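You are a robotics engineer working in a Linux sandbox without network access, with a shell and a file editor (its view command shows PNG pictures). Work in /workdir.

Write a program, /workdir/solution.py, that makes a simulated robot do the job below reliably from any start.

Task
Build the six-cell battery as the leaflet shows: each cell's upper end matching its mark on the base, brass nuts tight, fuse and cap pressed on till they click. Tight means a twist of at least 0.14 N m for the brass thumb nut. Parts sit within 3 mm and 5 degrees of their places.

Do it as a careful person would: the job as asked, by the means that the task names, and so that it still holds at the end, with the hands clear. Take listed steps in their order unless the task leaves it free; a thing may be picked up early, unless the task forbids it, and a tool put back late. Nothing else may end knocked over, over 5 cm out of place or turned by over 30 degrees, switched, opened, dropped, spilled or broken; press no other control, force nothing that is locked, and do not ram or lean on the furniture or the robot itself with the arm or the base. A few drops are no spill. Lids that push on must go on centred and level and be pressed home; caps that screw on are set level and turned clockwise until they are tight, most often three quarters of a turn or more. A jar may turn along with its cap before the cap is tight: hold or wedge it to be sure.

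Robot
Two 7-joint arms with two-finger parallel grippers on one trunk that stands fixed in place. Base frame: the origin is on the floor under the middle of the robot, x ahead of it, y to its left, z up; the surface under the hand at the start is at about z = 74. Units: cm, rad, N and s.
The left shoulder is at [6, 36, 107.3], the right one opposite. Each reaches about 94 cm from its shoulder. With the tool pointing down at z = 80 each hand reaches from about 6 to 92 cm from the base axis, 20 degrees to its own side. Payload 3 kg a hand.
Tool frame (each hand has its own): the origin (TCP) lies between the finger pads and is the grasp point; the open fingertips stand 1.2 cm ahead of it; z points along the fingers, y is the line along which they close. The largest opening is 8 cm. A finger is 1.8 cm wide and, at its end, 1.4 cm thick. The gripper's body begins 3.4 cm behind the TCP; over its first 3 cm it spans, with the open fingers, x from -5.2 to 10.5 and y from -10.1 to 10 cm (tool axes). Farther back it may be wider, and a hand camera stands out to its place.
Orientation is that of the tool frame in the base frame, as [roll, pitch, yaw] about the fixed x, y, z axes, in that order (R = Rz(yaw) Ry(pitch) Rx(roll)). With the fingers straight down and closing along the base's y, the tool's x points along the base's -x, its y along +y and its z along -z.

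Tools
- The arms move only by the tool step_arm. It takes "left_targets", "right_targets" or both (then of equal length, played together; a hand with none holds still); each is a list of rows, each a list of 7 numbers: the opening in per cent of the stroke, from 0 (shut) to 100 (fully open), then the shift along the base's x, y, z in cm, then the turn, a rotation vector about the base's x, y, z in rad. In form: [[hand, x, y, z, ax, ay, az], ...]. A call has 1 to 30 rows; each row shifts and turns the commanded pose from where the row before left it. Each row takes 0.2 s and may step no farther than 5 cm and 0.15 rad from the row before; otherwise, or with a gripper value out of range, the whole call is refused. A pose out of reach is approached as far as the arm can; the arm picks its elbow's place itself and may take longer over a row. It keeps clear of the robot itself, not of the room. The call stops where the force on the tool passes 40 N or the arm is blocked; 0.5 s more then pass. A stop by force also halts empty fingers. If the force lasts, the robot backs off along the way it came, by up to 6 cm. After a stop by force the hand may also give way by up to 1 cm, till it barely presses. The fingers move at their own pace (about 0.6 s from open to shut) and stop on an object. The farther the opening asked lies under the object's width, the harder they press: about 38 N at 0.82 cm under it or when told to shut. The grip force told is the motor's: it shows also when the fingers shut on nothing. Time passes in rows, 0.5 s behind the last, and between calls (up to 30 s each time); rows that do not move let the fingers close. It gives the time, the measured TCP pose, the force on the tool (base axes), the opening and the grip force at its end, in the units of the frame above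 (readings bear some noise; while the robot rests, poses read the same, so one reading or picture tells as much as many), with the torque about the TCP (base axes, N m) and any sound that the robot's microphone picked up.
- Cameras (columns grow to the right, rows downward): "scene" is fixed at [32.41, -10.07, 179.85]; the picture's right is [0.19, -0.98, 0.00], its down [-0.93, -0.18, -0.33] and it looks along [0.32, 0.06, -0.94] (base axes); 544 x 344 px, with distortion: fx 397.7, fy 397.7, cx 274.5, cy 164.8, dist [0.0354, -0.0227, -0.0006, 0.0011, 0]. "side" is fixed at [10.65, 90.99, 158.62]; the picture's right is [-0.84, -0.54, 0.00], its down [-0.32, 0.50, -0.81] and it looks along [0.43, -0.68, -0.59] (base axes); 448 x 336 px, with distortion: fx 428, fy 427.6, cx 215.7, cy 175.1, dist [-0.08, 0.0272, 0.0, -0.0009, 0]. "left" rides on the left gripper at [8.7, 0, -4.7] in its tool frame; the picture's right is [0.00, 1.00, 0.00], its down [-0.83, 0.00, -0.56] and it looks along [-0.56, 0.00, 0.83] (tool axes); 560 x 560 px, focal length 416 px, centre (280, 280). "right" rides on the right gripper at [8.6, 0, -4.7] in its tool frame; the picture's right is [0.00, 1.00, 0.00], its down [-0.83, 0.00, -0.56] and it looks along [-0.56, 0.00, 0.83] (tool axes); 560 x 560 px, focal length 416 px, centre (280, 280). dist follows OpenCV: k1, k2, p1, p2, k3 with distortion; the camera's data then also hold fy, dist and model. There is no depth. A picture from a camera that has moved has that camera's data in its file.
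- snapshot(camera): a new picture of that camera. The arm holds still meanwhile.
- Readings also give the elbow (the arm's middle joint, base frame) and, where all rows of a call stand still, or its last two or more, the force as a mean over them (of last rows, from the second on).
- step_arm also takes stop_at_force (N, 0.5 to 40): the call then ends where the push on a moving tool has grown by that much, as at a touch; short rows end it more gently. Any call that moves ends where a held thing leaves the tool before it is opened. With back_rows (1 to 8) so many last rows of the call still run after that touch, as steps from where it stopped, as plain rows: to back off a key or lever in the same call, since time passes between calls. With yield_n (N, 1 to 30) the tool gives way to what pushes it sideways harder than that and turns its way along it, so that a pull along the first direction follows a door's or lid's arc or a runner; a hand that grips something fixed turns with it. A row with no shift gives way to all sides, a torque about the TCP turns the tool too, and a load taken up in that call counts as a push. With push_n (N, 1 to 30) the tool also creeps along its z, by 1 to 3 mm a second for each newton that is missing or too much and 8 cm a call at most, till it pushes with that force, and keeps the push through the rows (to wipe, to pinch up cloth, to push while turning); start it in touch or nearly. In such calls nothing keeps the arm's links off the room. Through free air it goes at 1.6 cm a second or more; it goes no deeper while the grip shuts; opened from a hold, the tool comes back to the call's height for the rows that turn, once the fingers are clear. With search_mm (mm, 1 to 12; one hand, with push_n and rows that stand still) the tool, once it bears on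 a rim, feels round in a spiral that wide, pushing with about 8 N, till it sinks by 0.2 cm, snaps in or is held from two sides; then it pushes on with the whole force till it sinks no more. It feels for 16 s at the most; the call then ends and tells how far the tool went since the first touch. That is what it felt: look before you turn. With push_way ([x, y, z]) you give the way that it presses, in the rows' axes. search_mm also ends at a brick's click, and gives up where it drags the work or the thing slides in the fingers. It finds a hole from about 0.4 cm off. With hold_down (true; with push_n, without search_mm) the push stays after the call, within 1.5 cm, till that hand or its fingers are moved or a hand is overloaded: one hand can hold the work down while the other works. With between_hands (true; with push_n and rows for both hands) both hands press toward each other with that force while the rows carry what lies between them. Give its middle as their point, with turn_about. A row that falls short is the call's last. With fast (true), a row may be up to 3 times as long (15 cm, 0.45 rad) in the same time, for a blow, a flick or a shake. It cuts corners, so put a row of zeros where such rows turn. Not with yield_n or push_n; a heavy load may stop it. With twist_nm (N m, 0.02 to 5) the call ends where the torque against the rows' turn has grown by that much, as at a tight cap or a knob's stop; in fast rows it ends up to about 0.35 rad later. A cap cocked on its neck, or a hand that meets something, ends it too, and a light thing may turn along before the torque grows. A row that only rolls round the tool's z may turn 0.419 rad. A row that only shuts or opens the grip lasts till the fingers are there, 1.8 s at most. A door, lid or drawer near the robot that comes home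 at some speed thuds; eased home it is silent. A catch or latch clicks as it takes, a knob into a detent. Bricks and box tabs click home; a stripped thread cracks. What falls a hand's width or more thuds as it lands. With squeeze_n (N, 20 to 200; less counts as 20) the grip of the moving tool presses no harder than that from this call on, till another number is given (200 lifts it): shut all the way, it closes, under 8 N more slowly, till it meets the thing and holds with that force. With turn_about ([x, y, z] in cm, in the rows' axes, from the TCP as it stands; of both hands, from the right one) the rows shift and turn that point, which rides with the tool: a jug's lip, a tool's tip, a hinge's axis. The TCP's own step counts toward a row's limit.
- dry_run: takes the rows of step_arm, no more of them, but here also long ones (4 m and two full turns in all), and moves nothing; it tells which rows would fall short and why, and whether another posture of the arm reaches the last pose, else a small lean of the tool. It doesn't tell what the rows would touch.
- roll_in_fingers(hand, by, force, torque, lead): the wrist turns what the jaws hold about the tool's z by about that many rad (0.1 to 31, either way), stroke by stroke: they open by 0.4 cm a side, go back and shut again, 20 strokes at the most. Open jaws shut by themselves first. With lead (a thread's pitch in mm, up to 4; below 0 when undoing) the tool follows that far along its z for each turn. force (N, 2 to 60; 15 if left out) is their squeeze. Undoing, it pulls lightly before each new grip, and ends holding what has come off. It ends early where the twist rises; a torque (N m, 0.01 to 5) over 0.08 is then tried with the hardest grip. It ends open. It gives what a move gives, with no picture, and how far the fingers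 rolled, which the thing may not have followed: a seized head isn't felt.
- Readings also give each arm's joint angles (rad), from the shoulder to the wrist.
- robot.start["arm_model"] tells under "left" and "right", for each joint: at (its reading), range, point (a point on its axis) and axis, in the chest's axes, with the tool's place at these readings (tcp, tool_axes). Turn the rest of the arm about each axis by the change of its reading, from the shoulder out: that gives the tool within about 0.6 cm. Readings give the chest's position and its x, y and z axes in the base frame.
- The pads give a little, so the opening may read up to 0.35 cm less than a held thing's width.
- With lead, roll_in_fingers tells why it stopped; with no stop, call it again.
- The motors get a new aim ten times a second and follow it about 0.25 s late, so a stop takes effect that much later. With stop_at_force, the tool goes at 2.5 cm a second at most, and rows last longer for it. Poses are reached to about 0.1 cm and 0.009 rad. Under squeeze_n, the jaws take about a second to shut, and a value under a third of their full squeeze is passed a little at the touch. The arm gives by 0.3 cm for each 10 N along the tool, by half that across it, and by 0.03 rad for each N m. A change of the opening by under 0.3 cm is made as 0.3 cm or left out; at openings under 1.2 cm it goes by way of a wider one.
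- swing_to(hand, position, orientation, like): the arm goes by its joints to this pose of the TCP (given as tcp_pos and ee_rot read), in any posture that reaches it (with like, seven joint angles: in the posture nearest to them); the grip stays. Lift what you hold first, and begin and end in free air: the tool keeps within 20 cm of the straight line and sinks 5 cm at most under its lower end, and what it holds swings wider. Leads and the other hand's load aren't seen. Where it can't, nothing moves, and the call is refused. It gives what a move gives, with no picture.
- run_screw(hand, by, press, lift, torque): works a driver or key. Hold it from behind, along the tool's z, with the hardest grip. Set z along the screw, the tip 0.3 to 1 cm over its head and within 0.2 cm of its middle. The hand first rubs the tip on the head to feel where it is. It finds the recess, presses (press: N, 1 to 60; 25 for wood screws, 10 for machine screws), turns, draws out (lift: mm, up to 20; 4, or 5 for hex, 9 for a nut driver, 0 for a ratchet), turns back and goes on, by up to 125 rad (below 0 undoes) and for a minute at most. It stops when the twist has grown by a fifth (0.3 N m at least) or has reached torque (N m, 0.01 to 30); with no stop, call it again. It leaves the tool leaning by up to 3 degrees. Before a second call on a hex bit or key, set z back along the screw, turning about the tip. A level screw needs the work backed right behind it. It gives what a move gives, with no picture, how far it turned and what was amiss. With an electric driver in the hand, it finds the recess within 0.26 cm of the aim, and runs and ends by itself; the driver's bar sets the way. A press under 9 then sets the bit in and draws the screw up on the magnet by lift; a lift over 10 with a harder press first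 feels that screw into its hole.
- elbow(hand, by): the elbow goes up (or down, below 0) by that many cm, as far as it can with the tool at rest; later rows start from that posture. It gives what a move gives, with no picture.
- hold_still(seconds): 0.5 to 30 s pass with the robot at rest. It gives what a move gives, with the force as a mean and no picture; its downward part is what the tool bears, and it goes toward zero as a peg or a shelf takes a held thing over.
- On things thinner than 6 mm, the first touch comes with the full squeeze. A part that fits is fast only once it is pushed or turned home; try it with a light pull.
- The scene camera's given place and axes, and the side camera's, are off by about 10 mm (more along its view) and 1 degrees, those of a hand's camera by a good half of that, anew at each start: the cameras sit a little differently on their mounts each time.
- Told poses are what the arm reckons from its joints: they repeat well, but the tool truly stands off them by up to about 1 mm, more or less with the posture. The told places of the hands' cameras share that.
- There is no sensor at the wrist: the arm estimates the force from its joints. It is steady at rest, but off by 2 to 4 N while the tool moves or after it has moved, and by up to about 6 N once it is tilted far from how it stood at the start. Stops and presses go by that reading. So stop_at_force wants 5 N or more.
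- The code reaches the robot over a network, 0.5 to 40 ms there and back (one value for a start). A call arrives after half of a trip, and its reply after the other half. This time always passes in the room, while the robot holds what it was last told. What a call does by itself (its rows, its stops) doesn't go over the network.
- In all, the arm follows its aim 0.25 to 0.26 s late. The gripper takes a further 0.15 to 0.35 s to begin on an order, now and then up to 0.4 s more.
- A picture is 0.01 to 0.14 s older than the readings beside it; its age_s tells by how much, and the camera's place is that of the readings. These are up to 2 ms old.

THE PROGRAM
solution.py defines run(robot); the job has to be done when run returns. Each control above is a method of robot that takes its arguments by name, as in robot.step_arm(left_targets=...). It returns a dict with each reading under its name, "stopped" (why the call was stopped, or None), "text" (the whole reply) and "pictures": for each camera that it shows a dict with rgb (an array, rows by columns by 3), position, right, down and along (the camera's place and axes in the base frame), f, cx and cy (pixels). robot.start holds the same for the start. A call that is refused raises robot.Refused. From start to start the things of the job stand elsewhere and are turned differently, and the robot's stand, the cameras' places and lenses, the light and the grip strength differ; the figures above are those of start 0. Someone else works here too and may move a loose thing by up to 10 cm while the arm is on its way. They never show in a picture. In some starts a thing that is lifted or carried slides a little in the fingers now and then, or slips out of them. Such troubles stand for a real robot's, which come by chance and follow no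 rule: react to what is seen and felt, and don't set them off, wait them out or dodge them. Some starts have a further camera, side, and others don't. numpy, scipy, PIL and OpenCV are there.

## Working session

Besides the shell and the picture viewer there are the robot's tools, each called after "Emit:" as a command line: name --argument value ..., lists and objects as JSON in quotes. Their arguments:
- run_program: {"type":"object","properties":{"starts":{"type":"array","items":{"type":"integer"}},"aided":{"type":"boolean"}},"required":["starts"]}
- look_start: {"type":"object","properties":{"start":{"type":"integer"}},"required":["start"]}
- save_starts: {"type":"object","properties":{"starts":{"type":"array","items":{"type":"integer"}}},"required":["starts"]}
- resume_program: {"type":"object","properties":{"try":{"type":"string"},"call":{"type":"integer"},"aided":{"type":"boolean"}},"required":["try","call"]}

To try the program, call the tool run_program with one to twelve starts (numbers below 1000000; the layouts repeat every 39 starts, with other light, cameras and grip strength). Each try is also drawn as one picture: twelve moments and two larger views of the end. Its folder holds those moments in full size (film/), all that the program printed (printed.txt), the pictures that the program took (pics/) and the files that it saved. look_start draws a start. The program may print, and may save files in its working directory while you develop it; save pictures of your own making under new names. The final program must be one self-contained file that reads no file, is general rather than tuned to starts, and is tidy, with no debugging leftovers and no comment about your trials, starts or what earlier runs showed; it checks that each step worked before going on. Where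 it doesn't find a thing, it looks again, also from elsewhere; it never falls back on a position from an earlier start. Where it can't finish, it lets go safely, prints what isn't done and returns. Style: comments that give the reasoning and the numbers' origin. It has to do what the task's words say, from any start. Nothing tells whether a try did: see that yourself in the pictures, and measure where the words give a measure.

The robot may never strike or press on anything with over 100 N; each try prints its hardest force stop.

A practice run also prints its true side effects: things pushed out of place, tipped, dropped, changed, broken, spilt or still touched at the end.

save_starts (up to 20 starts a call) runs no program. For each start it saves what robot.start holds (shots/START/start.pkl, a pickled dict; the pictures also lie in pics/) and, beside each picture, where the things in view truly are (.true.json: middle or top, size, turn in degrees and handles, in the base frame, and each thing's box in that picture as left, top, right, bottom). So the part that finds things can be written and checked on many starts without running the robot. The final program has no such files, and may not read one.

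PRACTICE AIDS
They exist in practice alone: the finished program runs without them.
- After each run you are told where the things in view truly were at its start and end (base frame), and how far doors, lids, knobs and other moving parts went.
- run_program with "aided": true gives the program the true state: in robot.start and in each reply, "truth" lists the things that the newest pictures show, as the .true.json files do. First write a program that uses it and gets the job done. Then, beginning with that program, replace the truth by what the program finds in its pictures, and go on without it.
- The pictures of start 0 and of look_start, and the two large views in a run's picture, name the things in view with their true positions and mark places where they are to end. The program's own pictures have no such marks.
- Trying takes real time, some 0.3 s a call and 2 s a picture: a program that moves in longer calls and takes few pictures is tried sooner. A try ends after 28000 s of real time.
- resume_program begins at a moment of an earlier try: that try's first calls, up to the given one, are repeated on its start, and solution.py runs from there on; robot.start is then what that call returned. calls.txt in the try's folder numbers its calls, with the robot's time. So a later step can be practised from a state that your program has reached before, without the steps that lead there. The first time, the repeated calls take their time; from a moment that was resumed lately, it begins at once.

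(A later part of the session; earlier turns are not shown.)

```bash
cd /workdir && ./lg 056_start151 | sed -n 1470,1545p | cut -c1-230
```

```text
1705.1     +swing_to {'hand': 'right'} t=1254.5 R[39.96, -50.0, 109.95] F[-0.7, 2.1, 0.7] w8.01 J[-0.4, -0.6, 0.0, 2.6, 0.0, 1.2, -0.4] | 
1705.1 SURVEYED
1720.9 FOUND base[40.5  0.9 74.6]t0s0.67 cap[52.7 -5.6 75.3]t1s0.79 fuse[65.1 22.6 74.6]t1s0.83
1724.2     +'right': 10} t=1273.1 R[37.99, -9.07, 93.6] F[0.0, 2.1, 0.5] w8.01 J[0.1, -0.2, 0.6, 2.6, 0.2, 0.7, -0.1] | 
1724.9     picture 305 right
1725.2     +'right': 3} t=1274.4 R[30.35, 0.24, 93.64] F[0.4, 1.7, 1.7] w8.01 J[0.2, -0.2, 0.8, 2.6, 0.2, 0.7, 0.2] | 
1725.6     picture 306 right
1725.9 LOCATE 2 0.78 0.78 [40.39   0.999 74.055] [-0.003  0.147  0.055  0.004  0.001  0.001]
1726.0 SEEN nut 0.77 [-8.525  0.022 10.036 -7.925  0.022 10.029]
1726.5     +'right': 2} t=1276.2 R[34.11, -4.4, 88.06] F[1.1, 1.9, 0.3] w5.99 J[0.1, 0.0, 0.7, 2.7, -0.0, 0.5, 0.2] | 
1726.9     +'right': 3, 'stop_at_force': 8} t=1277.8 R[34.09, -4.31, 85.55] F[1.1, 1.9, 0.9] w3.0 J[0.1, 0.1, 0.7, 2.6, -0.2, 0.4, 0.3] | 
1727.4     picture 307 right
1727.4 NUT 0.93 [-8.275  0.035 10.106]
1727.6     +'right': 1} t=1278.6 R[34.1, -4.33, 85.68] F[1.6, 1.6, 0.8] w3.0 J[0.1, 0.1, 0.7, 2.7, -0.2, 0.4, 0.3] | 
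1729.1     +'right': 25} t=1284.1 R[34.03, -4.31, 85.69] F[0.3, 2.5, 0.0] w3.0 J[-0.5, 0.3, 1.2, 2.6, -0.5, 0.5, -2.9] | 
1731.6     +'right': 1, 'squeeze_n': 20} t=1285.7 R[34.04, -4.33, 85.69] F[0.9, 2.5, 0.2] w1.9 J[-0.5, 0.3, 1.2, 2.6, -0.5, 0.5, -2.9] | 
1733.9     +'right': 1} t=1286.4 R[34.04, -4.33, 85.69] F[-0.6, 0.5, 5.1] w1.9 J[-0.5, 0.3, 1.2, 2.6, -0.5, 0.5, -2.9] | 
1746.6     +'right': 13, 'twist_nm': 0.3} t=1291.5 R[34.08, -4.34, 85.51] F[2.8, 3.1, 1.6] w1.93 J[0.3, 0.1, 0.5, 2.7, -0.1, 0.4, 1.8] | 
1746.6 STROKE 5.03 True -1.25 19.1
1748.6     +'right': 1} t=1292.7 R[34.08, -4.34, 85.51] F[0.2, 1.7, 1.6] w3.02 J[0.3, 0.1, 0.5, 2.7, -0.1, 0.4, 1.8] | 
1749.2     picture 308 right
1749.2 NUT 0.89 [-8.245  0.085 10.073]
1749.6 TRUTH base[40.5, 0.8, 79.4]y38t0 nut[34.1, -4.3, 84.6]y-17t0 nut[46.9, 5.9, 84.6]y10t0
1750.0     +'right': 1} t=1294.0 R[34.05, -4.27, 85.64] F[0.7, 2.1, 0.9] w2.63 J[0.3, 0.1, 0.5, 2.7, -0.1, 0.4, 1.8] | 
1750.9     +'right': 13} t=1297.3 R[34.02, -4.3, 85.64] F[-0.4, 1.9, 1.0] w2.32 J[0.2, 0.1, 0.7, 2.7, -0.1, 0.4, 0.1] | 
1752.8     +'right': 1} t=1298.2 R[34.11, -4.25, 85.26] F[0.4, 2.1, -0.2] w2.32 J[0.2, 0.1, 0.6, 2.7, -0.2, 0.4, 0.1] / stopped in row 1 (right hand): the force on the tool passed its limit at 40 N (the readings are from after the
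1757.6     +'right': 1} t=1299.0 R[34.1, -4.25, 85.25] F[-1.8, -0.5, 9.5] w2.32 J[0.2, 0.1, 0.6, 2.6, -0.2, 0.4, 0.1]
1757.6 PRESS [-1.8 -0.5  9.5] 85.24788201683918
1766.7     +'right': 1, 'squeeze_n': 26} t=1300.3 R[34.09, -4.22, 85.25] F[-2.3, 0.2, 9.9] w1.9 J[0.2, 0.1, 0.6, 2.6, -0.2, 0.4, 0.1]
1777.1     +'right': 4} t=1301.6 R[34.11, -4.2, 85.25] F[1.6, -0.7, 9.3] w1.9 J[0.2, 0.1, 0.6, 2.6, -0.2, 0.4, 0.5]
1777.1 PRESS [ 1.6 -0.7  9.3] 85.24788201683918 1.9 26.7
1786.2     +'right': 1} t=1303.2 R[34.1, -4.21, 85.25] F[0.5, 1.7, 1.0] w2.41 J[0.2, 0.1, 0.6, 2.6, -0.2, 0.4, 0.5]
1788.3     +'right': 1} t=1304.1 R[34.01, -4.27, 85.51] F[0.5, 2.1, 1.0] w2.41 J[0.2, 0.1, 0.6, 2.7, -0.1, 0.4, 0.5]
1788.7 TRUTH base[40.5, 0.7, 79.4]y38t0 nut[34.0, -4.3, 84.6]y-37t0 nut[47.0, 5.7, 84.6]y9t0
1789.1     picture 309 right
1789.1 NUT 0.92 [-8.333  0.052 10.07 ]
1789.4     +'right': 1} t=1304.9 R[33.95, -4.4, 85.49] F[0.3, 2.4, 1.0] w2.41 J[0.2, 0.1, 0.6, 2.7, -0.1, 0.4, 0.5]
1789.7     +'right': 3} t=1306.0 R[33.96, -4.39, 85.48] F[0.4, 2.9, 1.1] w2.41 J[0.2, 0.1, 0.6, 2.7, -0.1, 0.4, 0.1]
1791.1     +'right': 1} t=1306.8 R[33.95, -4.36, 85.26] F[-2.3, -0.3, 12.0] w2.41 J[0.2, 0.1, 0.6, 2.7, -0.2, 0.4, 0.1]
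1796.0     +'right': 1} t=1307.5 R[33.95, -4.36, 85.26] F[-1.9, -0.3, 9.8] w2.41 J[0.2, 0.1, 0.6, 2.7, -0.2, 0.4, 0.1]
1796.0 PRESS [-1.9 -0.3  9.8] 85.25783275085819
1800.4     +'right': 1, 'squeeze_n': 26} t=1308.4 R[33.95, -4.35, 85.29] F[0.3, 2.1, 0.9] w1.99 J[0.2, 0.1, 0.6, 2.7, -0.2, 0.4, 0.1] / stopped in row 1 (right hand): the force on the tool passed its limit at 40 N (the readings ar
1807.3     +'right': 4} t=1309.7 R[33.87, -4.29, 85.27] F[-0.6, 3.0, 0.6] w1.88 J[0.2, 0.1, 0.6, 2.7, -0.1, 0.4, 0.5]
1807.3 PRESS [-0.6  3.   0.6] 85.26783275085818 1.88 22.8
1813.8     +'right': 1} t=1310.8 R[34.0, -4.38, 85.26] F[1.4, 2.3, 0.0] w2.38 J[0.2, 0.1, 0.6, 2.7, -0.1, 0.4, 0.5]
1816.6     +'right': 1} t=1311.6 R[33.98, -4.37, 85.48] F[0.9, 2.1, 0.1] w2.38 J[0.2, 0.1, 0.6, 2.7, -0.1, 0.4, 0.5]
1817.1 TRUTH base[40.4, 0.7, 79.4]y37t0 nut[33.9, -4.3, 84.6]y-44t0 nut[47.0, 5.7, 84.6]y9t0
1817.5     picture 310 right
1817.5 NUT 0.9 [-8.372  0.119 10.078]
1817.7     +'right': 1} t=1312.4 R[33.92, -4.3, 85.49] F[-0.2, 2.4, 0.2] w2.38 J[0.2, 0.1, 0.6, 2.7, -0.1, 0.4, 0.5]
1818.2     +'right': 3} t=1313.6 R[33.9, -4.29, 85.48] F[0.2, 1.9, -0.4] w2.38 J[0.2, 0.1, 0.6, 2.7, -0.1, 0.4, 0.1]
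1821.0     +'right': 1} t=1314.5 R[33.88, -4.29, 85.26] F[-0.9, 1.1, 1.7] w2.38 J[0.2, 0.1, 0.6, 2.7, -0.2, 0.4, 0.1] / stopped in row 1 (right hand): the force on the tool passed its limit at 40 N (the readings are from after the
1826.6     +'right': 1} t=1315.2 R[33.87, -4.29, 85.25] F[-3.1, -1.6, 11.0] w2.38 J[0.2, 0.1, 0.6, 2.7, -0.2, 0.4, 0.1]
1826.6 PRESS [-3.1 -1.6 11. ] 85.24784822720778
1832.7     +'right': 1, 'squeeze_n': 26} t=1316.1 R[33.85, -4.26, 85.26] F[-0.4, 1.3, 1.9] w1.99 J[0.2, 0.1, 0.6, 2.7, -0.2, 0.4, 0.1] / stopped in row 1 (right hand): the force on the tool passed its limit at 40 N (the readings a
1841.5     +'right': 4} t=1317.5 R[33.85, -4.25, 85.26] F[-1.8, 1.4, 2.3] w1.88 J[0.2, 0.1, 0.6, 2.7, -0.1, 0.4, 0.5]
1841.5 PRESS [-1.8  1.4  2.3] 85.25784822720779 1.88 23.3
1848.6     +'right': 1} t=1318.6 R[33.84, -4.26, 85.26] F[-0.9, 2.4, 1.2] w2.38 J[0.2, 0.1, 0.6, 2.7, -0.1, 0.4, 0.5]
1850.9     +'right': 1} t=1319.3 R[33.8, -4.27, 85.48] F[-0.7, 2.7, 1.1] w2.38 J[0.2, 0.1, 0.6, 2.7, -0.1, 0.4, 0.5]
1851.3 TRUTH base[40.4, 0.7, 79.4]y37t0 nut[33.8, -4.3, 84.6]y-48t0 nut[46.9, 5.6, 84.6]y9t0
1851.7     picture 311 right
1851.7 NUT 0.92 [-8.41   0.227 10.049]
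1852.0     +'right': 1} t=1320.2 R[33.81, -4.25, 85.49] F[-0.8, 2.7, 1.1] w2.38 J[0.2, 0.1, 0.6, 2.7, -0.1, 0.4, 0.5]
1852.6     +'right': 9} t=1322.5 R[33.81, -4.24, 85.46] F[-0.4, 3.8, 0.7] w2.38 J[0.1, 0.1, 0.7, 2.7, -0.1, 0.4, -0.7]
1854.6     +'right': 1, 'squeeze_n': 26} t=1323.8 R[33.82, -4.28, 85.46] F[0.4, 4.4, 1.1] w1.9 J[0.1, 0.1, 0.7, 2.7, -0.1, 0.4, -0.7]
1857.5     +'right': 1} t=1324.5 R[33.82, -4.28, 85.46] F[-0.7, 3.5, 3.4] w1.9 J[0.1, 0.1, 0.7, 2.7, -0.1, 0.4, -0.7]
1860.2     +'right': 5, 'twist_nm': 0.14} t=1325.5 R[33.84, -4.25, 85.44] F[-0.2, 1.8, 1.0] w1.88 J[0.2, 0.1, 0.7, 2.7, -0.1, 0.4, -0.6] / stopped in row 3 (right hand): the torque grew by the amount asked; the commanded pose is n
1860.2 STROKE 0.7 False 0.13 25.4
1862.0     +'right': 1} t=1326.7 R[33.83, -4.25, 85.44] F[0.0, 2.4, 0.3] w3.0 J[0.2, 0.1, 0.7, 2.7, -0.1, 0.4, -0.6]
1862.4     picture 312 right
1862.4 NUT 0.9 [-8.416  0.166 10.041]
1862.8 TRUTH base[40.4, 0.7, 79.4]y37t0 nut[33.8, -4.3, 84.6]y-49t0 nut[46.9, 5.6, 84.6]y9t0
1863.1     +'right': 3} t=1327.9 R[33.85, -4.32, 88.41] F[0.8, 2.0, 0.5] w3.0 J[0.2, -0.0, 0.7, 2.7, 0.0, 0.5, -0.7]
1863.1 STATE 1158 13
1863.7     +'right': 6} t=1330.0 R[30.31, 0.3, 93.55] F[1.5, 1.4, 1.0] w8.01 J[0.2, -0.2, 0.8, 2.6, 0.2, 0.7, 0.2]
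1864.1     picture 313 right
```

```bash
cd /workdir && for d in runs/0[3-5]*; do f=$d/log.txt; [ -f $f ] && echo "$d $(grep -o 'stops so far: [0-9]*, the hardest at [0-9]* N' $f | tail -1)"; done | awk 'NF>1' | tail -90
```

```text
runs/036_start57 stops so far: 1, the hardest at 40 N
runs/037_start58 stops so far: 1, the hardest at 40 N
runs/040_start116 stops so far: 1, the hardest at 40 N
runs/040_start78 stops so far: 1, the hardest at 40 N
runs/040_start81 stops so far: 1, the hardest at 40 N
runs/041_start116 stops so far: 1, the hardest at 40 N
runs/041_start43 stops so far: 4, the hardest at 40 N
runs/042_start116 stops so far: 2, the hardest at 40 N
runs/042_start43 stops so far: 2, the hardest at 40 N
runs/043_start131 stops so far: 1, the hardest at 40 N
runs/047_start122 stops so far: 1, the hardest at 40 N
runs/047_start146 stops so far: 1, the hardest at 40 N
runs/050_start144 stops so far: 1, the hardest at 40 N
runs/053_start127 stops so far: 1, the hardest at 40 N
runs/053_start228 stops so far: 3, the hardest at 42 N
runs/054_start217 stops so far: 1, the hardest at 40 N
runs/055_start151 stops so far: 43, the hardest at 50 N
runs/055_start216 stops so far: 9, the hardest at 46 N
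runs/055_start217 stops so far: 8, the hardest at 44 N
runs/055_start220 stops so far: 7, the hardest at 47 N
runs/055_start227 stops so far: 6, the hardest at 41 N
runs/055_start228 stops so far: 4, the hardest at 44 N
runs/056_start151 stops so far: 4, the hardest at 40 N
```

```bash
cd /workdir && cat exp/torque5.py; cat tmp/cl.py; cat tmp/tq.py; cat build.py; cat src/z_run.py; cat src/_dbg.py
```

```text
def run(robot):
    robot = prepare(robot)
    job = Job(robot)
    state = dict(most=0, cap=200)
    plain = job.rig.call
    def call(tool, **a):
        if 'squeeze_n' in a: a['squeeze_n'] = min(a['squeeze_n'], state['cap'])
        r = plain(tool, **a)
        state['most'] = max(state['most'], r.get('left_gripper_force', 0), r.get('right_gripper_force', 0))
        return r
    job.rig.call = call
    job.persist(job.place_base)
    job.persist(job.clear_site)
    for step in STEPS:
        if step.kind is FUSE: break
        job.persist(job.advance)
    emulate = state['most'] > 43
    log('MOST', state['most'], emulate)
    state['cap'] = 26 if emulate else 200
    job.tighten_nuts()
    state['cap'] = 200
    def yaws(step):
        r = robot.snapshot(camera='scene')['truth']
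        place = apply(job.bench.battery.pose, (step.x, 0, 10.6))
        b = [t for t in r if 'battery base' in t['name']]
        n = sorted([t for t in r if 'brass' in t['name']], key=lambda t: distance(np.array(t['centre']), place))
        return np.array([b[0]['yaw'] if b else np.nan, n[0]['yaw'] if n and distance(np.array(n[0]['centre']), place) < 6 else np.nan])
    first, second = [s for s in STEPS if s.kind is NUT]
    def test(step, plan):
        arm, nut, gap = job.reach_for_nut(step)
        for squeeze in plan:
            job.grip_nut(arm, nut, 0, squeeze)
            y0, job.rig.heard = yaws(step), ''
            free = arm.follow([arm.aim @ level((0, 0, 0), 0.07 * k) for k in range(1, 6)])
            g = arm.reading('gripper_force')
            y1 = yaws(step)
            arm.grip(NUT_OPENING)
            d = (y0 - y1 + 180) % 360 - 180
            log('TQ', step.x, f'g{g:.0f}', free, 'base', d[0], 'nut', d[1] - d[0], 'torque', 0, 0, 'grip', g, 'CRACK' * ('crack' in job.rig.heard))
            nut = job.see_nut(arm, nut)
        job.let_go(arm)
        return True
    plan = (30, 35, 40, 200) if emulate else (34,)
    job.persist(lambda: test(second, plan))
    job.persist(lambda: test(first, plan))
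    job.withdraw()
# the pressed strokes of debug runs: force before/after, nut and base rotation
import glob,re,sys,numpy as np
for d in sorted(sum([glob.glob('/workdir/runs/'+a+'*') for a in sys.argv[1:]],[])):
    out=''; prev=None; side=0; P=[]; st=[]; g=''
    for l in open(d+'/log.txt'):
        w=l.split()
        if len(w)<2: continue
        if w[1]=='TQ': break
        if w[1]=='TROUBLE' and prev: out+=' TROUBLE '+' '.join(w[2:6])
        if w[1]=='SEEN' and w[2]=='nut' and '[' in l: side=int(float(l.split('[')[1].split()[0])>0); g=float(l.split('[')[1].replace(']','').split()[2])-10; out+=f" |{'BA'[side]}{g:.2f}" if prev else ''
        if w[1]=='PRESS': P.append(float(l.split('[')[1].split(']')[0].split()[2])); grip=w[-1]
        if w[1]=='STROKE': st.append(('h' if w[2]=='0.7' else 's')+('!' if w[3]=='False' else ''))
        if w[1]=='TRUTH':
            T=[(n.strip(),np.array(eval(p)),int(y)) for n,p,y,t in re.findall(r'([a-z][a-z ]*)\[([^\]]*)\]y(-?\d+)t(\w+)',l)]
            b=[t for t in T if t[0]=='base']; N=[t for t in T if t[0]=='nut' and t[1][2]>84]
            if not b or len(N)<2: continue
            b=b[0]; a=np.radians(b[2]); N.sort(key=lambda t:(t[1]-b[1])@(np.cos(a),np.sin(a),0)); rel=[t[2]-b[2] for t in N]+[b[2]]
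            if prev and (P or st):
                db=(prev[2]-rel[2]+180)%360-180
                out+=' '+(f"P{P[0]:.0f}" if P else ''.join(st))+f">{(prev[side]-rel[side]+8)%360-8}"+(f"b{db}" if abs(db)>1 else '')
            prev=rel; P=[]; st=[]
    print(d.split('/')[-1].replace('_start',':'),grip,out)
import glob,sys
for d in sorted(glob.glob('/workdir/runs/'+sys.argv[1]+'*')):
    last=None; out=''
    for l in open(d+'/log.txt'):
        w=l.split()
        if len(w)>3 and w[1]=='TQ':
            if w[2]!=last: out+='\n   '+w[2]+': '
            last=w[2]; g=w[13]
            out+=f"{w[3]}{'' if w[4]=='True' else '!'} b{float(w[6]):.0f} n{float(w[8]):.0f} t{w[11]} {' '.join(w[14:])}| "
    print(d[-12:],g,out)
import sys,glob
# python3 build.py [experiment.py] [--final]
final='--final' in sys.argv
args=[a for a in sys.argv[1:] if not a.startswith('--')]
parts=[open(f).read() for f in sorted(glob.glob('/workdir/src/[a-y]_*.py'))]
tail="".join(open(a).read() for a in args) if args else open('/workdir/src/z_run.py').read()
if not final: parts.insert(1,open('/workdir/src/_dbg.py').read())
s=''.join(p.rstrip('\n')+'\n\n\n' for p in parts)+tail
opt=dict(a[2:].split('=') for a in sys.argv[1:] if a.startswith('--') and '=' in a)
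if 'resume' in opt:
    r,n=opt['resume'].split(':'); r=sorted(glob.glob(f'/workdir/runs/{r}*'))[0]; s=s.replace('RESUME = None',f'RESUME = ({r!r}, {n})'); print(r,n)
if '--quick' in sys.argv: s=s.replace('QUICK = False','QUICK = True')
if 'limit' in opt: s=s.replace('LIMIT = 1500','LIMIT = '+opt['limit'])
if final: s=''.join(l for l in s.splitlines(True) if not l.rstrip().endswith('#DBG'))
open('/workdir/solution.py','w').write(s)
compile(s,'solution.py','exec'); print(len(s.splitlines()),'lines')
def run(robot):
    robot = prepare(robot)  #DBG
    job = Job(robot)
    restore(job)  #DBG
    try:
        job.build()
        print('The battery is built.')
    except (Failure, robot.Refused) as failure:
        left = [step.kind.name for step in STEPS[job.done:]] + ['tightening the nuts'] * (not job.tight)
        print(f'Stopped because {failure}. Not done: {", ".join(left)}.')
    job.withdraw()
    truth(job, 'all')  #DBG
import pickle as _pickle, time as _time, re as _re
np.set_printoptions(precision=3, suppress=True, linewidth=200)
_T0 = _time.time()
_KEPT = []
def log(*a):
    with open('log.txt', 'a') as f:
        print(f'{_time.time()-_T0:6.1f}', *a, file=f)
def brief(r, a=None):
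    sides = [s for s in ('left', 'right') if a is None or s + '_targets' in a or a.get('hand') == s]
    t = r.get('text', '')
    extra = [l for l in t.split('\n') if not _re.match(r'(left|right)[_ ]|time_s|chest', l)]
    return f"t={r.get('time_s')} " + ' '.join(f"{s[0].upper()}{r.get(s+'_tcp_pos')} F{r.get(s+'_ft_force')} w{r.get(s+'_width')} J{np.round(r.get(s+'_joint angles'),1).tolist()}" for s in sides) + ' | ' + ' / '.join(extra)[:700]
def keep(arm, picture):
    _KEPT.append(dict(side=arm.side, pic={k: v for k, v in picture.items() if k != 'rgb'}, tool=arm.pose, width=arm.width, mount=arm.camera.mount.copy(), seat=arm.camera.seat, white=arm.camera.white))
    _pickle.dump(_KEPT, open('kept.pkl', 'wb'))
    log('    picture', len(_KEPT) - 1, arm.side)
QUICK = False
def report(job):
    b = job.bench
    log('FOUND', ' '.join(f"{p.kind.name[:5]}{np.round(p.middle,1)}t{tilt_of(p.pose)/DEG:.0f}s{getattr(p,'score',0):.2f}" for p in (b.battery, *b.loose)))
    _pickle.dump(dict(parts=[(p.kind.name, p.pose) for p in (b.battery, *b.loose)], room=b.room.__dict__,
                      cameras={a.side: (a.camera.mount, a.camera.white) for a in job.arms}), open(f'bench{job.surveys}.pkl', 'wb'))
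def truth(job, word):
    r = job.rig.robot.snapshot(camera='scene')
    if 'truth' in r:
        log('TRUTH', ' '.join(f"{t['name'].replace('battery ','').replace('lithium ','').replace('brass thumb ','')}{t['centre']}y{t.get('yaw',0):.0f}t{t.get('tilt')}" for t in r['truth'] if any(w in t['name'] for w in (('battery base', 'link', 'cell', 'contact', 'battery cover', 'brass', 'fuse', 'socket cap') if word == 'all' else (word.split()[-1], 'battery base')))))
class Counting:
    def __init__(self, robot, first=0):
        self._robot, self.calls, self.Refused, self.start = robot, first, robot.Refused, robot.start
        globals()["_T0"] = _time.time()
    def __getattr__(self, name):
        def call(**k):
            self.calls += 1
            if _time.time() - _T0 > LIMIT and not getattr(Counting, 'over', 0):
                Counting.over = 1
                raise Failure('out of real time')
            r = getattr(self._robot, name)(**k)
            if name == 'dry_run' and 'every row' not in r['text']: log('    DRY', r['text'][:200].replace('\n', ' '))
            return r
        return call
LIMIT = 1500
def _pack(p):
    return p and (BUILT.index(p.kind) if p.kind in BUILT else p.kind.name, {k: v for k, v in p.__dict__.items() if k != 'kind'})
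def _unpack(t):
    if not t: return None
    p = Part(BUILT[t[0]] if isinstance(t[0], int) else [k for k in KIT if k.name == t[0]][0], None)
    p.__dict__.update(t[1])
    return p
def checkpoint(job):
    b, n = job.bench, job.rig.robot.calls
    if b.room is None: return
    log('STATE', n, job.done)
    _pickle.dump(dict(job={k: v for k, v in job.__dict__.items() if k not in ('rig', 'arms', 'bench')}, heard=job.rig.heard[-2000:],
        battery=_pack(b.battery), loose=[_pack(p) for p in b.loose], blocked=b.blocked, decoys=[_pack(p) for p in b.decoys], room=f'bench{job.surveys}.pkl',
        arms=[dict(opening=a.opening, camera=a.camera.__dict__, load=_pack(a.load), held=a.held, bias=a.bias, equations=a.equations, aim=a.aim) for a in job.arms]), open(f'state{n}.pkl', 'wb'))
def prepare(robot):
    robot = Counting(robot, RESUME[1] if RESUME else 0)
    if RESUME:
        l, r = robot.snapshot(camera='left'), robot.snapshot(camera='right')
        robot.start = {**robot.hold_still(seconds=0.5), 'pictures': {**l['pictures'], **r['pictures']}}
    return robot
def restore(job):
    if not RESUME: return
    folder, n = RESUME
    s = _pickle.load(open(f'{folder}/state{n}.pkl', 'rb')); b = job.bench
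    job.__dict__.update(s['job']); job.rig.heard = s['heard']
    b.battery, b.loose, b.blocked = _unpack(s['battery']), [_unpack(t) for t in s['loose']], s['blocked']
    b.decoys = [_unpack(t) for t in s.get("decoys", [])]
    b.room = Room.__new__(Room); b.room.__dict__ = _pickle.load(open(f"{folder}/{s['room']}", 'rb'))['room']
    b.room.__dict__.setdefault('pairs', 0)
    for a, t in zip(job.arms, s['arms']):
        a.opening, a.load, a.held = t["opening"], _unpack(t["load"]), t["held"]
        a.bias, a.equations = t.get('bias', a.bias), t.get('equations', a.equations)
        a.aim = a.pose if t["aim"] is None or distance(t["aim"][:3, 3], a.pose[:3, 3]) > 0.3 else t["aim"]; a.camera.__dict__.update(t['camera'])
        if a.load and a.load.kind in BUILT: a.load = b.battery
    report(job)
    return job
RESUME = None
```

```bash
cd /workdir && python3 tmp/cl.py 056; python3 tmp/tq.py 056; for d in runs/056*; do echo $d; grep -B3 TROUBLE $d/log.txt | grep -E "TROUBLE|LOCATE|SEEN|NUT" | cut -c1-160; done
```

```text
056:151 23.3  |B0.25 |A0.15 sssssssh>80 sh!>218b2 h>12 sh!>7 |B-0.01 sh>48 sh>6 s!h!>2 h!>0 |A-0.01 |B0.04 |A0.01 s>0 P7>15b2 P7>10b4 P10>12b7 h!>0 TROUBLE a nut was not |B0.04 s>0 P10>20 P10>6 P11>4 h!>1 |B0.01
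056:216 25.5  |B0.29 |A0.43 TROUBLE a nut was not ssss!>-1b3 |A0.00 sh>149 sh>331 sh>329 s!h!>165b8 h>11 s!h!>2 |B0.44 TROUBLE a nut was not |B0.05 TROUBLE the nut is not ss>1b6 |B0.05 TROUBLE the nut is not ss>0b4 |B0.04 sh!>-1b2 h!>0 |A0.03 |B0.06 |A0.03 s!>1 P5>21 P5>5 P4>6 h!>0 |B0.04 s!>1 P5>13 P9>10b2 P6>12b6 h!>0 |B0.05
056:217 25.8  |B0.27 |A0.07 ssssssh!>69 h>39 sh>329 sh>225 sh!>9b2 |B0.03 sh!>0 h!>0 |A0.01 |B0.04 |A0.04 s>3 P6>19 P7>10 P5>16 h!>0 |B0.03 s!>0b2 P5>13 P6>15 P5>12 h!>0 |B0.03
056:220 24.9  |B0.20 |A0.16 ssssss!h>347 sh!>261 h!>1 |B0.03 sh>244 s!h!>118 h!>4 |A0.05 |B-0.01 |A0.03 s!>0 P8>18 P6>17 P6>11 h!>0 |B0.32 ssss!s>6b21 P6>10 P6>14b6 P5>8b13 h!>0 |B0.01
056:224 25.0  |B0.24 |A0.20 sssssssh>274b7 sh>59b4 sh>8b14 sh>9 sh!>1 h!>0 TROUBLE the battery is no |B0.04 sh!>92 h!>2 |A0.02 |B0.04 |A0.03 s>1 P9>8b2 P7>18 P9>8 h!>0 |B0.22 ss!s!s>4b6 P10>16 P11>19 P8>18 h!>0 |B0.03
056:227 31.2  |B0.28 |A0.12 ssssssh>280b-2 sh>325 sh!>86b4 h!>8 |B0.02 sh!>93 h!>12 |A-0.02 |B0.02 |A0.00 s!>0 P6>15 P7>14 P6>13 h!>-1 |B0.02 s>0 P5>15 P4>22 P4>11 h!>0 |B0.03
056:228 24.3  |B0.21 |A0.12 ssssssh>312 TROUBLE the nut is not sh>275b9 |A-0.02 h!>21b2 h!>2 |B0.04 s!h!>47 h>40 s!h!>223 |A0.01 |B0.01 |A0.01 s>0b2 P7>18 P6>17 P6>12 h!>0 |B0.05 s!>0 P4>8b6 P5>19 P5>9b2 h!>0 |B0.03
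056_start151 45.5 
   -8.2: g26 b1 n-1 t0 | g32 b0 n1 t0 | g41 b0 n0 t0 | g45 b0 n0 t0 | 
   8.2: g27 b0 n0 t0 | g31 b0 n0 t0 | g39 b0 n0 t0 | g46 b6 n1 t0 | 
056_start216 26.0 
   -8.2: g26 b0 n0 t0 | 
   8.2: g26 b0 n1 t0 | 
056_start217 26.2 
   -8.2: g26 b0 n0 t0 | 
   8.2: g26 b0 n0 t0 | 
056_start220 25.1 
   -8.2: g25 b0 n0 t0 | 
   8.2: g25 b0 n0 t0 | 
056_start224 45.7 
   -8.2: g24 b0 n0 t0 | g29 b0 n0 t0 | g39 b0 n0 t0 | g46 b0 n0 t0 | 
   8.2: g28 b0 n0 t0 | g32 b0 n0 t0 | g42 b11 n0 t0 | g46 b0 n0 t0 | 
056_start227 31.7 
   -8.2: g32 b0 n0 t0 | 
   8.2: g32 b0 n0 t0 | 
056_start228 44.8 
   -8.2: g26 b0 n0 t0 | g30 b0 n1 t0 | g39 b0 n1 t0 | g45 b0 n2 t0 | 
   8.2: g28 b0 n0 t0 | g31 b0 n0 t0 | g40 b9 n0 t0 | g45 b0 n0 t0 | 
runs/056_start151
1678.8 LOCATE 2 0.23 0.23 [41.796 -0.302 74.009] [ 0.075  0.037 -0.074  0.011 -0.009 -0.01 ]
1678.9 SEEN nut 0.0 False
1679.0 TROUBLE a nut was not seen on its post 
runs/056_start216
 483.9 TROUBLE the hand did not get to the plus cell 
 607.4 TROUBLE the grey holder is no longer where it was 
1259.9 LOCATE 2 0.47 0.47 [63.864  1.558 74.001] [-0.018 -0.272 -0.056  0.     0.005 -0.041]
1260.1 SEEN nut 0.1 [ 7.851 -0.025 10.43   8.451 -0.025 10.431]
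1260.1 TROUBLE a nut was not seen on its post 
1524.6 LOCATE 2 0.26 0.26 [64.223  2.15  73.73 ] [ 0.462  0.653 -0.446 -0.006 -0.007 -0.062]
1524.7 SEEN nut 0.03 [-8.546  0.091 10.437 -7.946  0.091 10.427]
1524.7 TROUBLE a nut was not seen on its post 
1598.7 NUT 0.1 [-8.242  0.009 10.068]
1598.7 TROUBLE the nut is not where it was 
1673.5 NUT 0.12 [-8.157  0.412 10.065]
1673.5 TROUBLE the nut is not where it was 
runs/056_start217
runs/056_start220
1696.7 LOCATE 2 0.14 0.14 [63.682  1.595 73.985] [-0.011 -0.242  0.05   0.005  0.    -0.03 ]
1696.7 TROUBLE the battery is no longer where it was 
runs/056_start224
 665.5 TROUBLE the nut slipped out of the fingers 
1515.4 LOCATE 2 0.2 0.2 [55.122 14.31  73.878] [ 0.882  0.116 -0.224  0.004 -0.015 -0.039]
1515.4 TROUBLE the battery is no longer where it was 
runs/056_start227
 240.9 TROUBLE the black holder slipped out of the fingers 
 603.4 TROUBLE the cover could not be made out in the fingers 
 604.3 TROUBLE the cover slipped out of the fingers 
runs/056_start228
 447.2 TROUBLE the grey holder is no longer where it was 
1330.0 NUT 0.13 [ 7.67  -0.357  9.951]
1330.0 TROUBLE the nut is not where it was 
```

```bash
cd /workdir && for s in 220 224 216; do echo $s; grep -E "SEEN nut|LOCATE| NUT " runs/056_start$s/log.txt | awk '/SEEN/{print p; print; getline; print} {p=$0}' | tail -33 | cut -c1-150; done
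```

```text
220
 658.5 LOCATE 2 0.69 0.69 [65.962  0.719 74.086] [-0.161 -0.06   0.086  0.005 -0.    -0.004]
 658.6 SEEN nut 0.71 [ 7.94  -0.001 10.184  8.539 -0.002 10.167]
 679.3 LOCATE 2 0.44 0.44 [65.969  0.679 74.002] [ 0.041  0.006 -0.084 -0.005  0.     0.005]
 817.7 LOCATE 2 0.71 0.71 [64.622  1.248 74.099] [-0.635 -1.306  0.098  0.013 -0.011 -0.163]
 817.8 SEEN nut 0.48 [-8.506  0.004 10.235 -7.906  0.004 10.21 ]
 823.2 LOCATE 2 0.64 0.64 [64.501  1.33  74.114] [-0.066 -0.13   0.018 -0.011  0.008 -0.004]
 823.2 LOCATE 2 0.64 0.64 [64.501  1.33  74.114] [-0.066 -0.13   0.018 -0.011  0.008 -0.004]
 823.4 SEEN nut 0.5 [-8.49  -0.012 10.204 -7.891 -0.012 10.181]
 826.7 NUT 0.77 [-8.111 -0.02  10.242]
 933.8 LOCATE 2 0.64 0.64 [64.499  1.491 74.112] [-0.159 -0.022 -0.002 -0.002  0.003  0.027]
 933.9 SEEN nut 0.7 [ 7.957 -0.034 10.16   8.557 -0.034 10.158]
 936.9 NUT 0.83 [ 8.426 -0.034 10.254]
1131.6 LOCATE 2 0.56 0.56 [64.492  1.193 74.158] [ 0.297  0.023  0.047 -0.004 -0.004 -0.026]
1131.7 SEEN nut 0.48 [-8.484 -0.012 10.025 -7.884 -0.012 10.024]
1133.5 NUT 0.69 [-8.201 -0.053 10.04 ]
1233.3 LOCATE 2 0.66 0.66 [64.561  1.319 74.069] [-0.133  0.053 -0.089  0.007  0.001  0.006]
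1233.5 SEEN nut 0.67 [ 7.977 -0.004 10.047  8.577 -0.004 10.029]
1237.1 LOCATE 2 0.77 0.77 [64.524  1.334 74.011] [-0.011 -0.039 -0.058 -0.005  0.002 -0.001]
1237.1 LOCATE 2 0.77 0.77 [64.524  1.334 74.011] [-0.011 -0.039 -0.058 -0.005  0.002 -0.001]
1237.3 SEEN nut 0.5 [-8.503 -0.012  9.991 -7.903 -0.012  9.971]
1240.8 LOCATE 2 0.7 0.7 [64.528  1.325 74.05 ] [ 0.009  0.005  0.039  0.002 -0.002  0.   ]
1240.8 LOCATE 2 0.7 0.7 [64.528  1.325 74.05 ] [ 0.009  0.005  0.039  0.002 -0.002  0.   ]
1240.8 SEEN nut 0.68 [ 7.977 -0.002 10.026  8.577 -0.002 10.011]
1243.0 NUT 0.84 [ 8.395 -0.014 10.07 ]
1451.6 LOCATE 2 0.52 0.52 [64.871  1.456 73.642] [-0.172  0.323 -0.408  0.004  0.002 -0.038]
1451.8 SEEN nut 0.48 [-8.407  0.088 10.32  -7.808  0.088 10.294]
1453.4 NUT 0.7 [-8.022  0.103 10.416]
1682.3 LOCATE 2 0.27 0.27 [63.902  1.496 73.933] [ 0.114 -0.961  0.295 -0.014  0.011 -0.217]
1682.4 SEEN nut 0.49 [-8.505  0.006 10.011 -7.905  0.006 10.002]
1684.2 NUT 0.73 [-8.149  0.    10.052]
1749.4 LOCATE 2 0.59 0.59 [60.787  3.555 74.094] [ 0.166  0.027  0.094 -0.003 -0.002  0.   ]
1749.4 SEEN nut 0.69 [ 7.936 -0.003 10.037  8.536 -0.003 10.031]
1751.2 NUT 0.84 [ 8.321  0.013 10.037]
224
 860.8 LOCATE 2 0.67 0.67 [54.128 14.245 74.105] [ 0.094  0.318  0.104  0.003 -0.001 -0.081]
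 860.8 SEEN nut 0.78 [ 7.92   0.032 10.189  8.52   0.032 10.191]
 887.8 LOCATE 2 0.63 0.63 [54.101 14.25  74.   ] [-0.027  0.006 -0.104 -0.003  0.001  0.003]
1030.4 LOCATE 2 0.76 0.76 [54.222 14.137 74.119] [ 0.093 -0.125  0.119 -0.002 -0.     0.003]
1030.6 SEEN nut 0.58 [-8.482 -0.034 10.24  -7.882 -0.034 10.233]
1035.3 LOCATE 2 0.84 0.84 [54.159 14.115 74.026] [-0.065 -0.017 -0.093 -0.003  0.002  0.   ]
1035.3 LOCATE 2 0.84 0.84 [54.159 14.115 74.026] [-0.065 -0.017 -0.093 -0.003  0.002  0.   ]
1035.4 SEEN nut 0.55 [-8.496 -0.036 10.242 -7.897 -0.036 10.226]
1038.1 NUT 0.47 [-8.175 -0.037 10.257]
1146.2 LOCATE 2 0.63 0.63 [54.251 14.128 74.101] [ 0.093  0.007  0.076  0.008 -0.001  0.008]
1146.2 SEEN nut 0.78 [ 7.937  0.006 10.195  8.537  0.006 10.189]
1149.5 NUT 0.67 [ 8.351 -0.005 10.253]
1560.8 LOCATE 2 0.73 0.73 [55.417 17.301 74.058] [ 0.02  -0.015  0.058 -0.002  0.003  0.001]
1560.9 SEEN nut 0.7 [-8.549 -0.021 10.043 -7.949 -0.021 10.046]
1562.4 NUT 0.86 [-8.352 -0.007 10.063]
1612.9 LOCATE 2 0.77 0.77 [55.321 17.448 74.054] [-0.139  0.105 -0.004 -0.002  0.    -0.01 ]
1613.0 SEEN nut 0.53 [ 7.88  -0.068 10.015  8.48  -0.068 10.012]
1615.1 LOCATE 2 0.76 0.76 [55.378 17.463 74.032] [ 0.048  0.033 -0.022  0.001  0.    -0.001]
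1615.1 LOCATE 2 0.76 0.76 [55.378 17.463 74.032] [ 0.048  0.033 -0.022  0.001  0.    -0.001]
1615.2 SEEN nut 0.79 [-8.555 -0.016 10.044 -7.955 -0.016 10.044]
1617.0 LOCATE 2 0.84 0.84 [55.329 17.462 74.07 ] [-0.046 -0.018  0.039  0.002  0.002  0.001]
1617.0 LOCATE 2 0.84 0.84 [55.329 17.462 74.07 ] [-0.046 -0.018  0.039  0.002  0.002  0.001]
1617.2 SEEN nut 0.58 [ 7.892 -0.07  10.025  8.492 -0.07  10.026]
1618.5 NUT 0.77 [ 8.136 -0.051 10.046]
1810.1 LOCATE 2 0.56 0.56 [55.497 17.71  73.909] [ 0.071  0.291 -0.161 -0.001 -0.009 -0.051]
1810.1 SEEN nut 0.78 [-8.658  0.04  10.216 -8.058  0.04  10.21 ]
1811.6 NUT 0.86 [-8.437  0.038 10.274]
2011.6 LOCATE 2 0.71 0.71 [54.928 17.229 74.059] [-0.329 -0.668  0.15  -0.003  0.008 -0.13 ]
2011.6 SEEN nut 0.81 [-8.539 -0.037 10.028 -7.939 -0.037 10.025]
2013.2 NUT 0.88 [-8.291 -0.024 10.055]
2058.5 LOCATE 2 0.82 0.82 [54.897 17.207 74.071] [-0.015 -0.035  0.012 -0.     0.001 -0.   ]
2058.6 SEEN nut 0.55 [ 7.9   -0.064 10.017  8.5   -0.064 10.029]
2060.6 NUT 0.7 [ 8.23  -0.017 10.015]
216
1333.9 LOCATE 2 0.76 0.76 [63.482  1.838 74.168] [ 0.087  0.001  0.168  0.001 -0.017  0.001]
1334.0 SEEN nut 0.53 [ 7.923 -0.014 10.004  8.523 -0.014  9.998]
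1337.1 NUT 0.75 [ 8.151  0.042 10.016]
1524.6 LOCATE 2 0.26 0.26 [64.223  2.15  73.73 ] [ 0.462  0.653 -0.446 -0.006 -0.007 -0.062]
1524.7 SEEN nut 0.03 [-8.546  0.091 10.437 -7.946  0.091 10.427]
1566.7 LOCATE 2 0.77 0.77 [64.217  2.963 74.034] [ 0.006  0.013  0.034  0.    -0.     0.   ]
1566.7 LOCATE 2 0.77 0.77 [64.217  2.963 74.034] [ 0.006  0.013  0.034  0.    -0.     0.   ]
1566.8 SEEN nut 0.7 [-8.508  0.034 10.052 -7.908  0.034 10.053]
1568.6 NUT 0.9 [-8.293  0.018 10.087]
1643.6 LOCATE 2 0.79 0.79 [63.945  2.527 73.993] [ 0.001 -0.021 -0.007 -0.001 -0.003 -0.001]
1643.8 SEEN nut 0.7 [-8.507  0.029 10.054 -7.907  0.029 10.053]
1645.5 NUT 0.89 [-8.283  0.058 10.143]
1719.6 LOCATE 2 0.75 0.75 [64.065  2.725 74.042] [-0.006  0.029  0.042  0.002  0.001  0.001]
1719.8 SEEN nut 0.67 [-8.506  0.023 10.035 -7.906  0.023 10.043]
1721.2 NUT 0.92 [-8.302  0.034 10.077]
1759.8 LOCATE 2 0.77 0.77 [63.955  2.805 74.049] [-0.132 -0.034  0.006  0.002 -0.001 -0.02 ]
1760.0 SEEN nut 0.52 [ 7.914  0.024 10.028  8.514  0.024 10.027]
1762.3 LOCATE 2 0.8 0.8 [63.984  2.723 74.014] [ 0.083 -0.028 -0.034 -0.004 -0.    -0.001]
1762.3 LOCATE 2 0.8 0.8 [63.984  2.723 74.014] [ 0.083 -0.028 -0.034 -0.004 -0.    -0.001]
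1762.5 SEEN nut 0.68 [-8.513  0.021 10.056 -7.913  0.021 10.057]
1764.5 LOCATE 2 0.87 0.87 [63.94   2.825 74.03 ] [-0.108  0.028  0.015  0.004  0.002  0.   ]
1764.5 LOCATE 2 0.87 0.87 [63.94   2.825 74.03 ] [-0.108  0.028  0.015  0.004  0.002  0.   ]
1764.7 SEEN nut 0.58 [ 7.937  0.026 10.033  8.537  0.026 10.031]
1766.1 NUT 0.74 [ 8.242  0.046 10.025]
1909.4 LOCATE 2 0.78 0.78 [63.997  2.811 74.02 ] [ 0.047  0.036 -0.01  -0.006 -0.001 -0.019]
1909.5 SEEN nut 0.68 [-8.505  0.02  10.042 -7.905  0.02  10.044]
1911.2 NUT 0.89 [-8.243  0.013 10.062]
2068.1 LOCATE 2 0.78 0.78 [62.977  2.166 74.032] [-0.104 -1.202  0.011 -0.006 -0.001 -0.15 ]
2068.2 SEEN nut 0.69 [-8.502 -0.031 10.048 -7.902 -0.031 10.043]
2070.3 NUT 0.92 [-8.279  0.039 10.098]
2086.8 LOCATE 2 0.79 0.79 [63.078  2.277 74.05 ] [-0.049  0.142  0.019  0.014  0.     0.002]
2086.9 SEEN nut 0.53 [ 7.947  0.017 10.013  8.547  0.017 10.02 ]
2089.0 NUT 0.74 [8.202 0.073 9.997]
```

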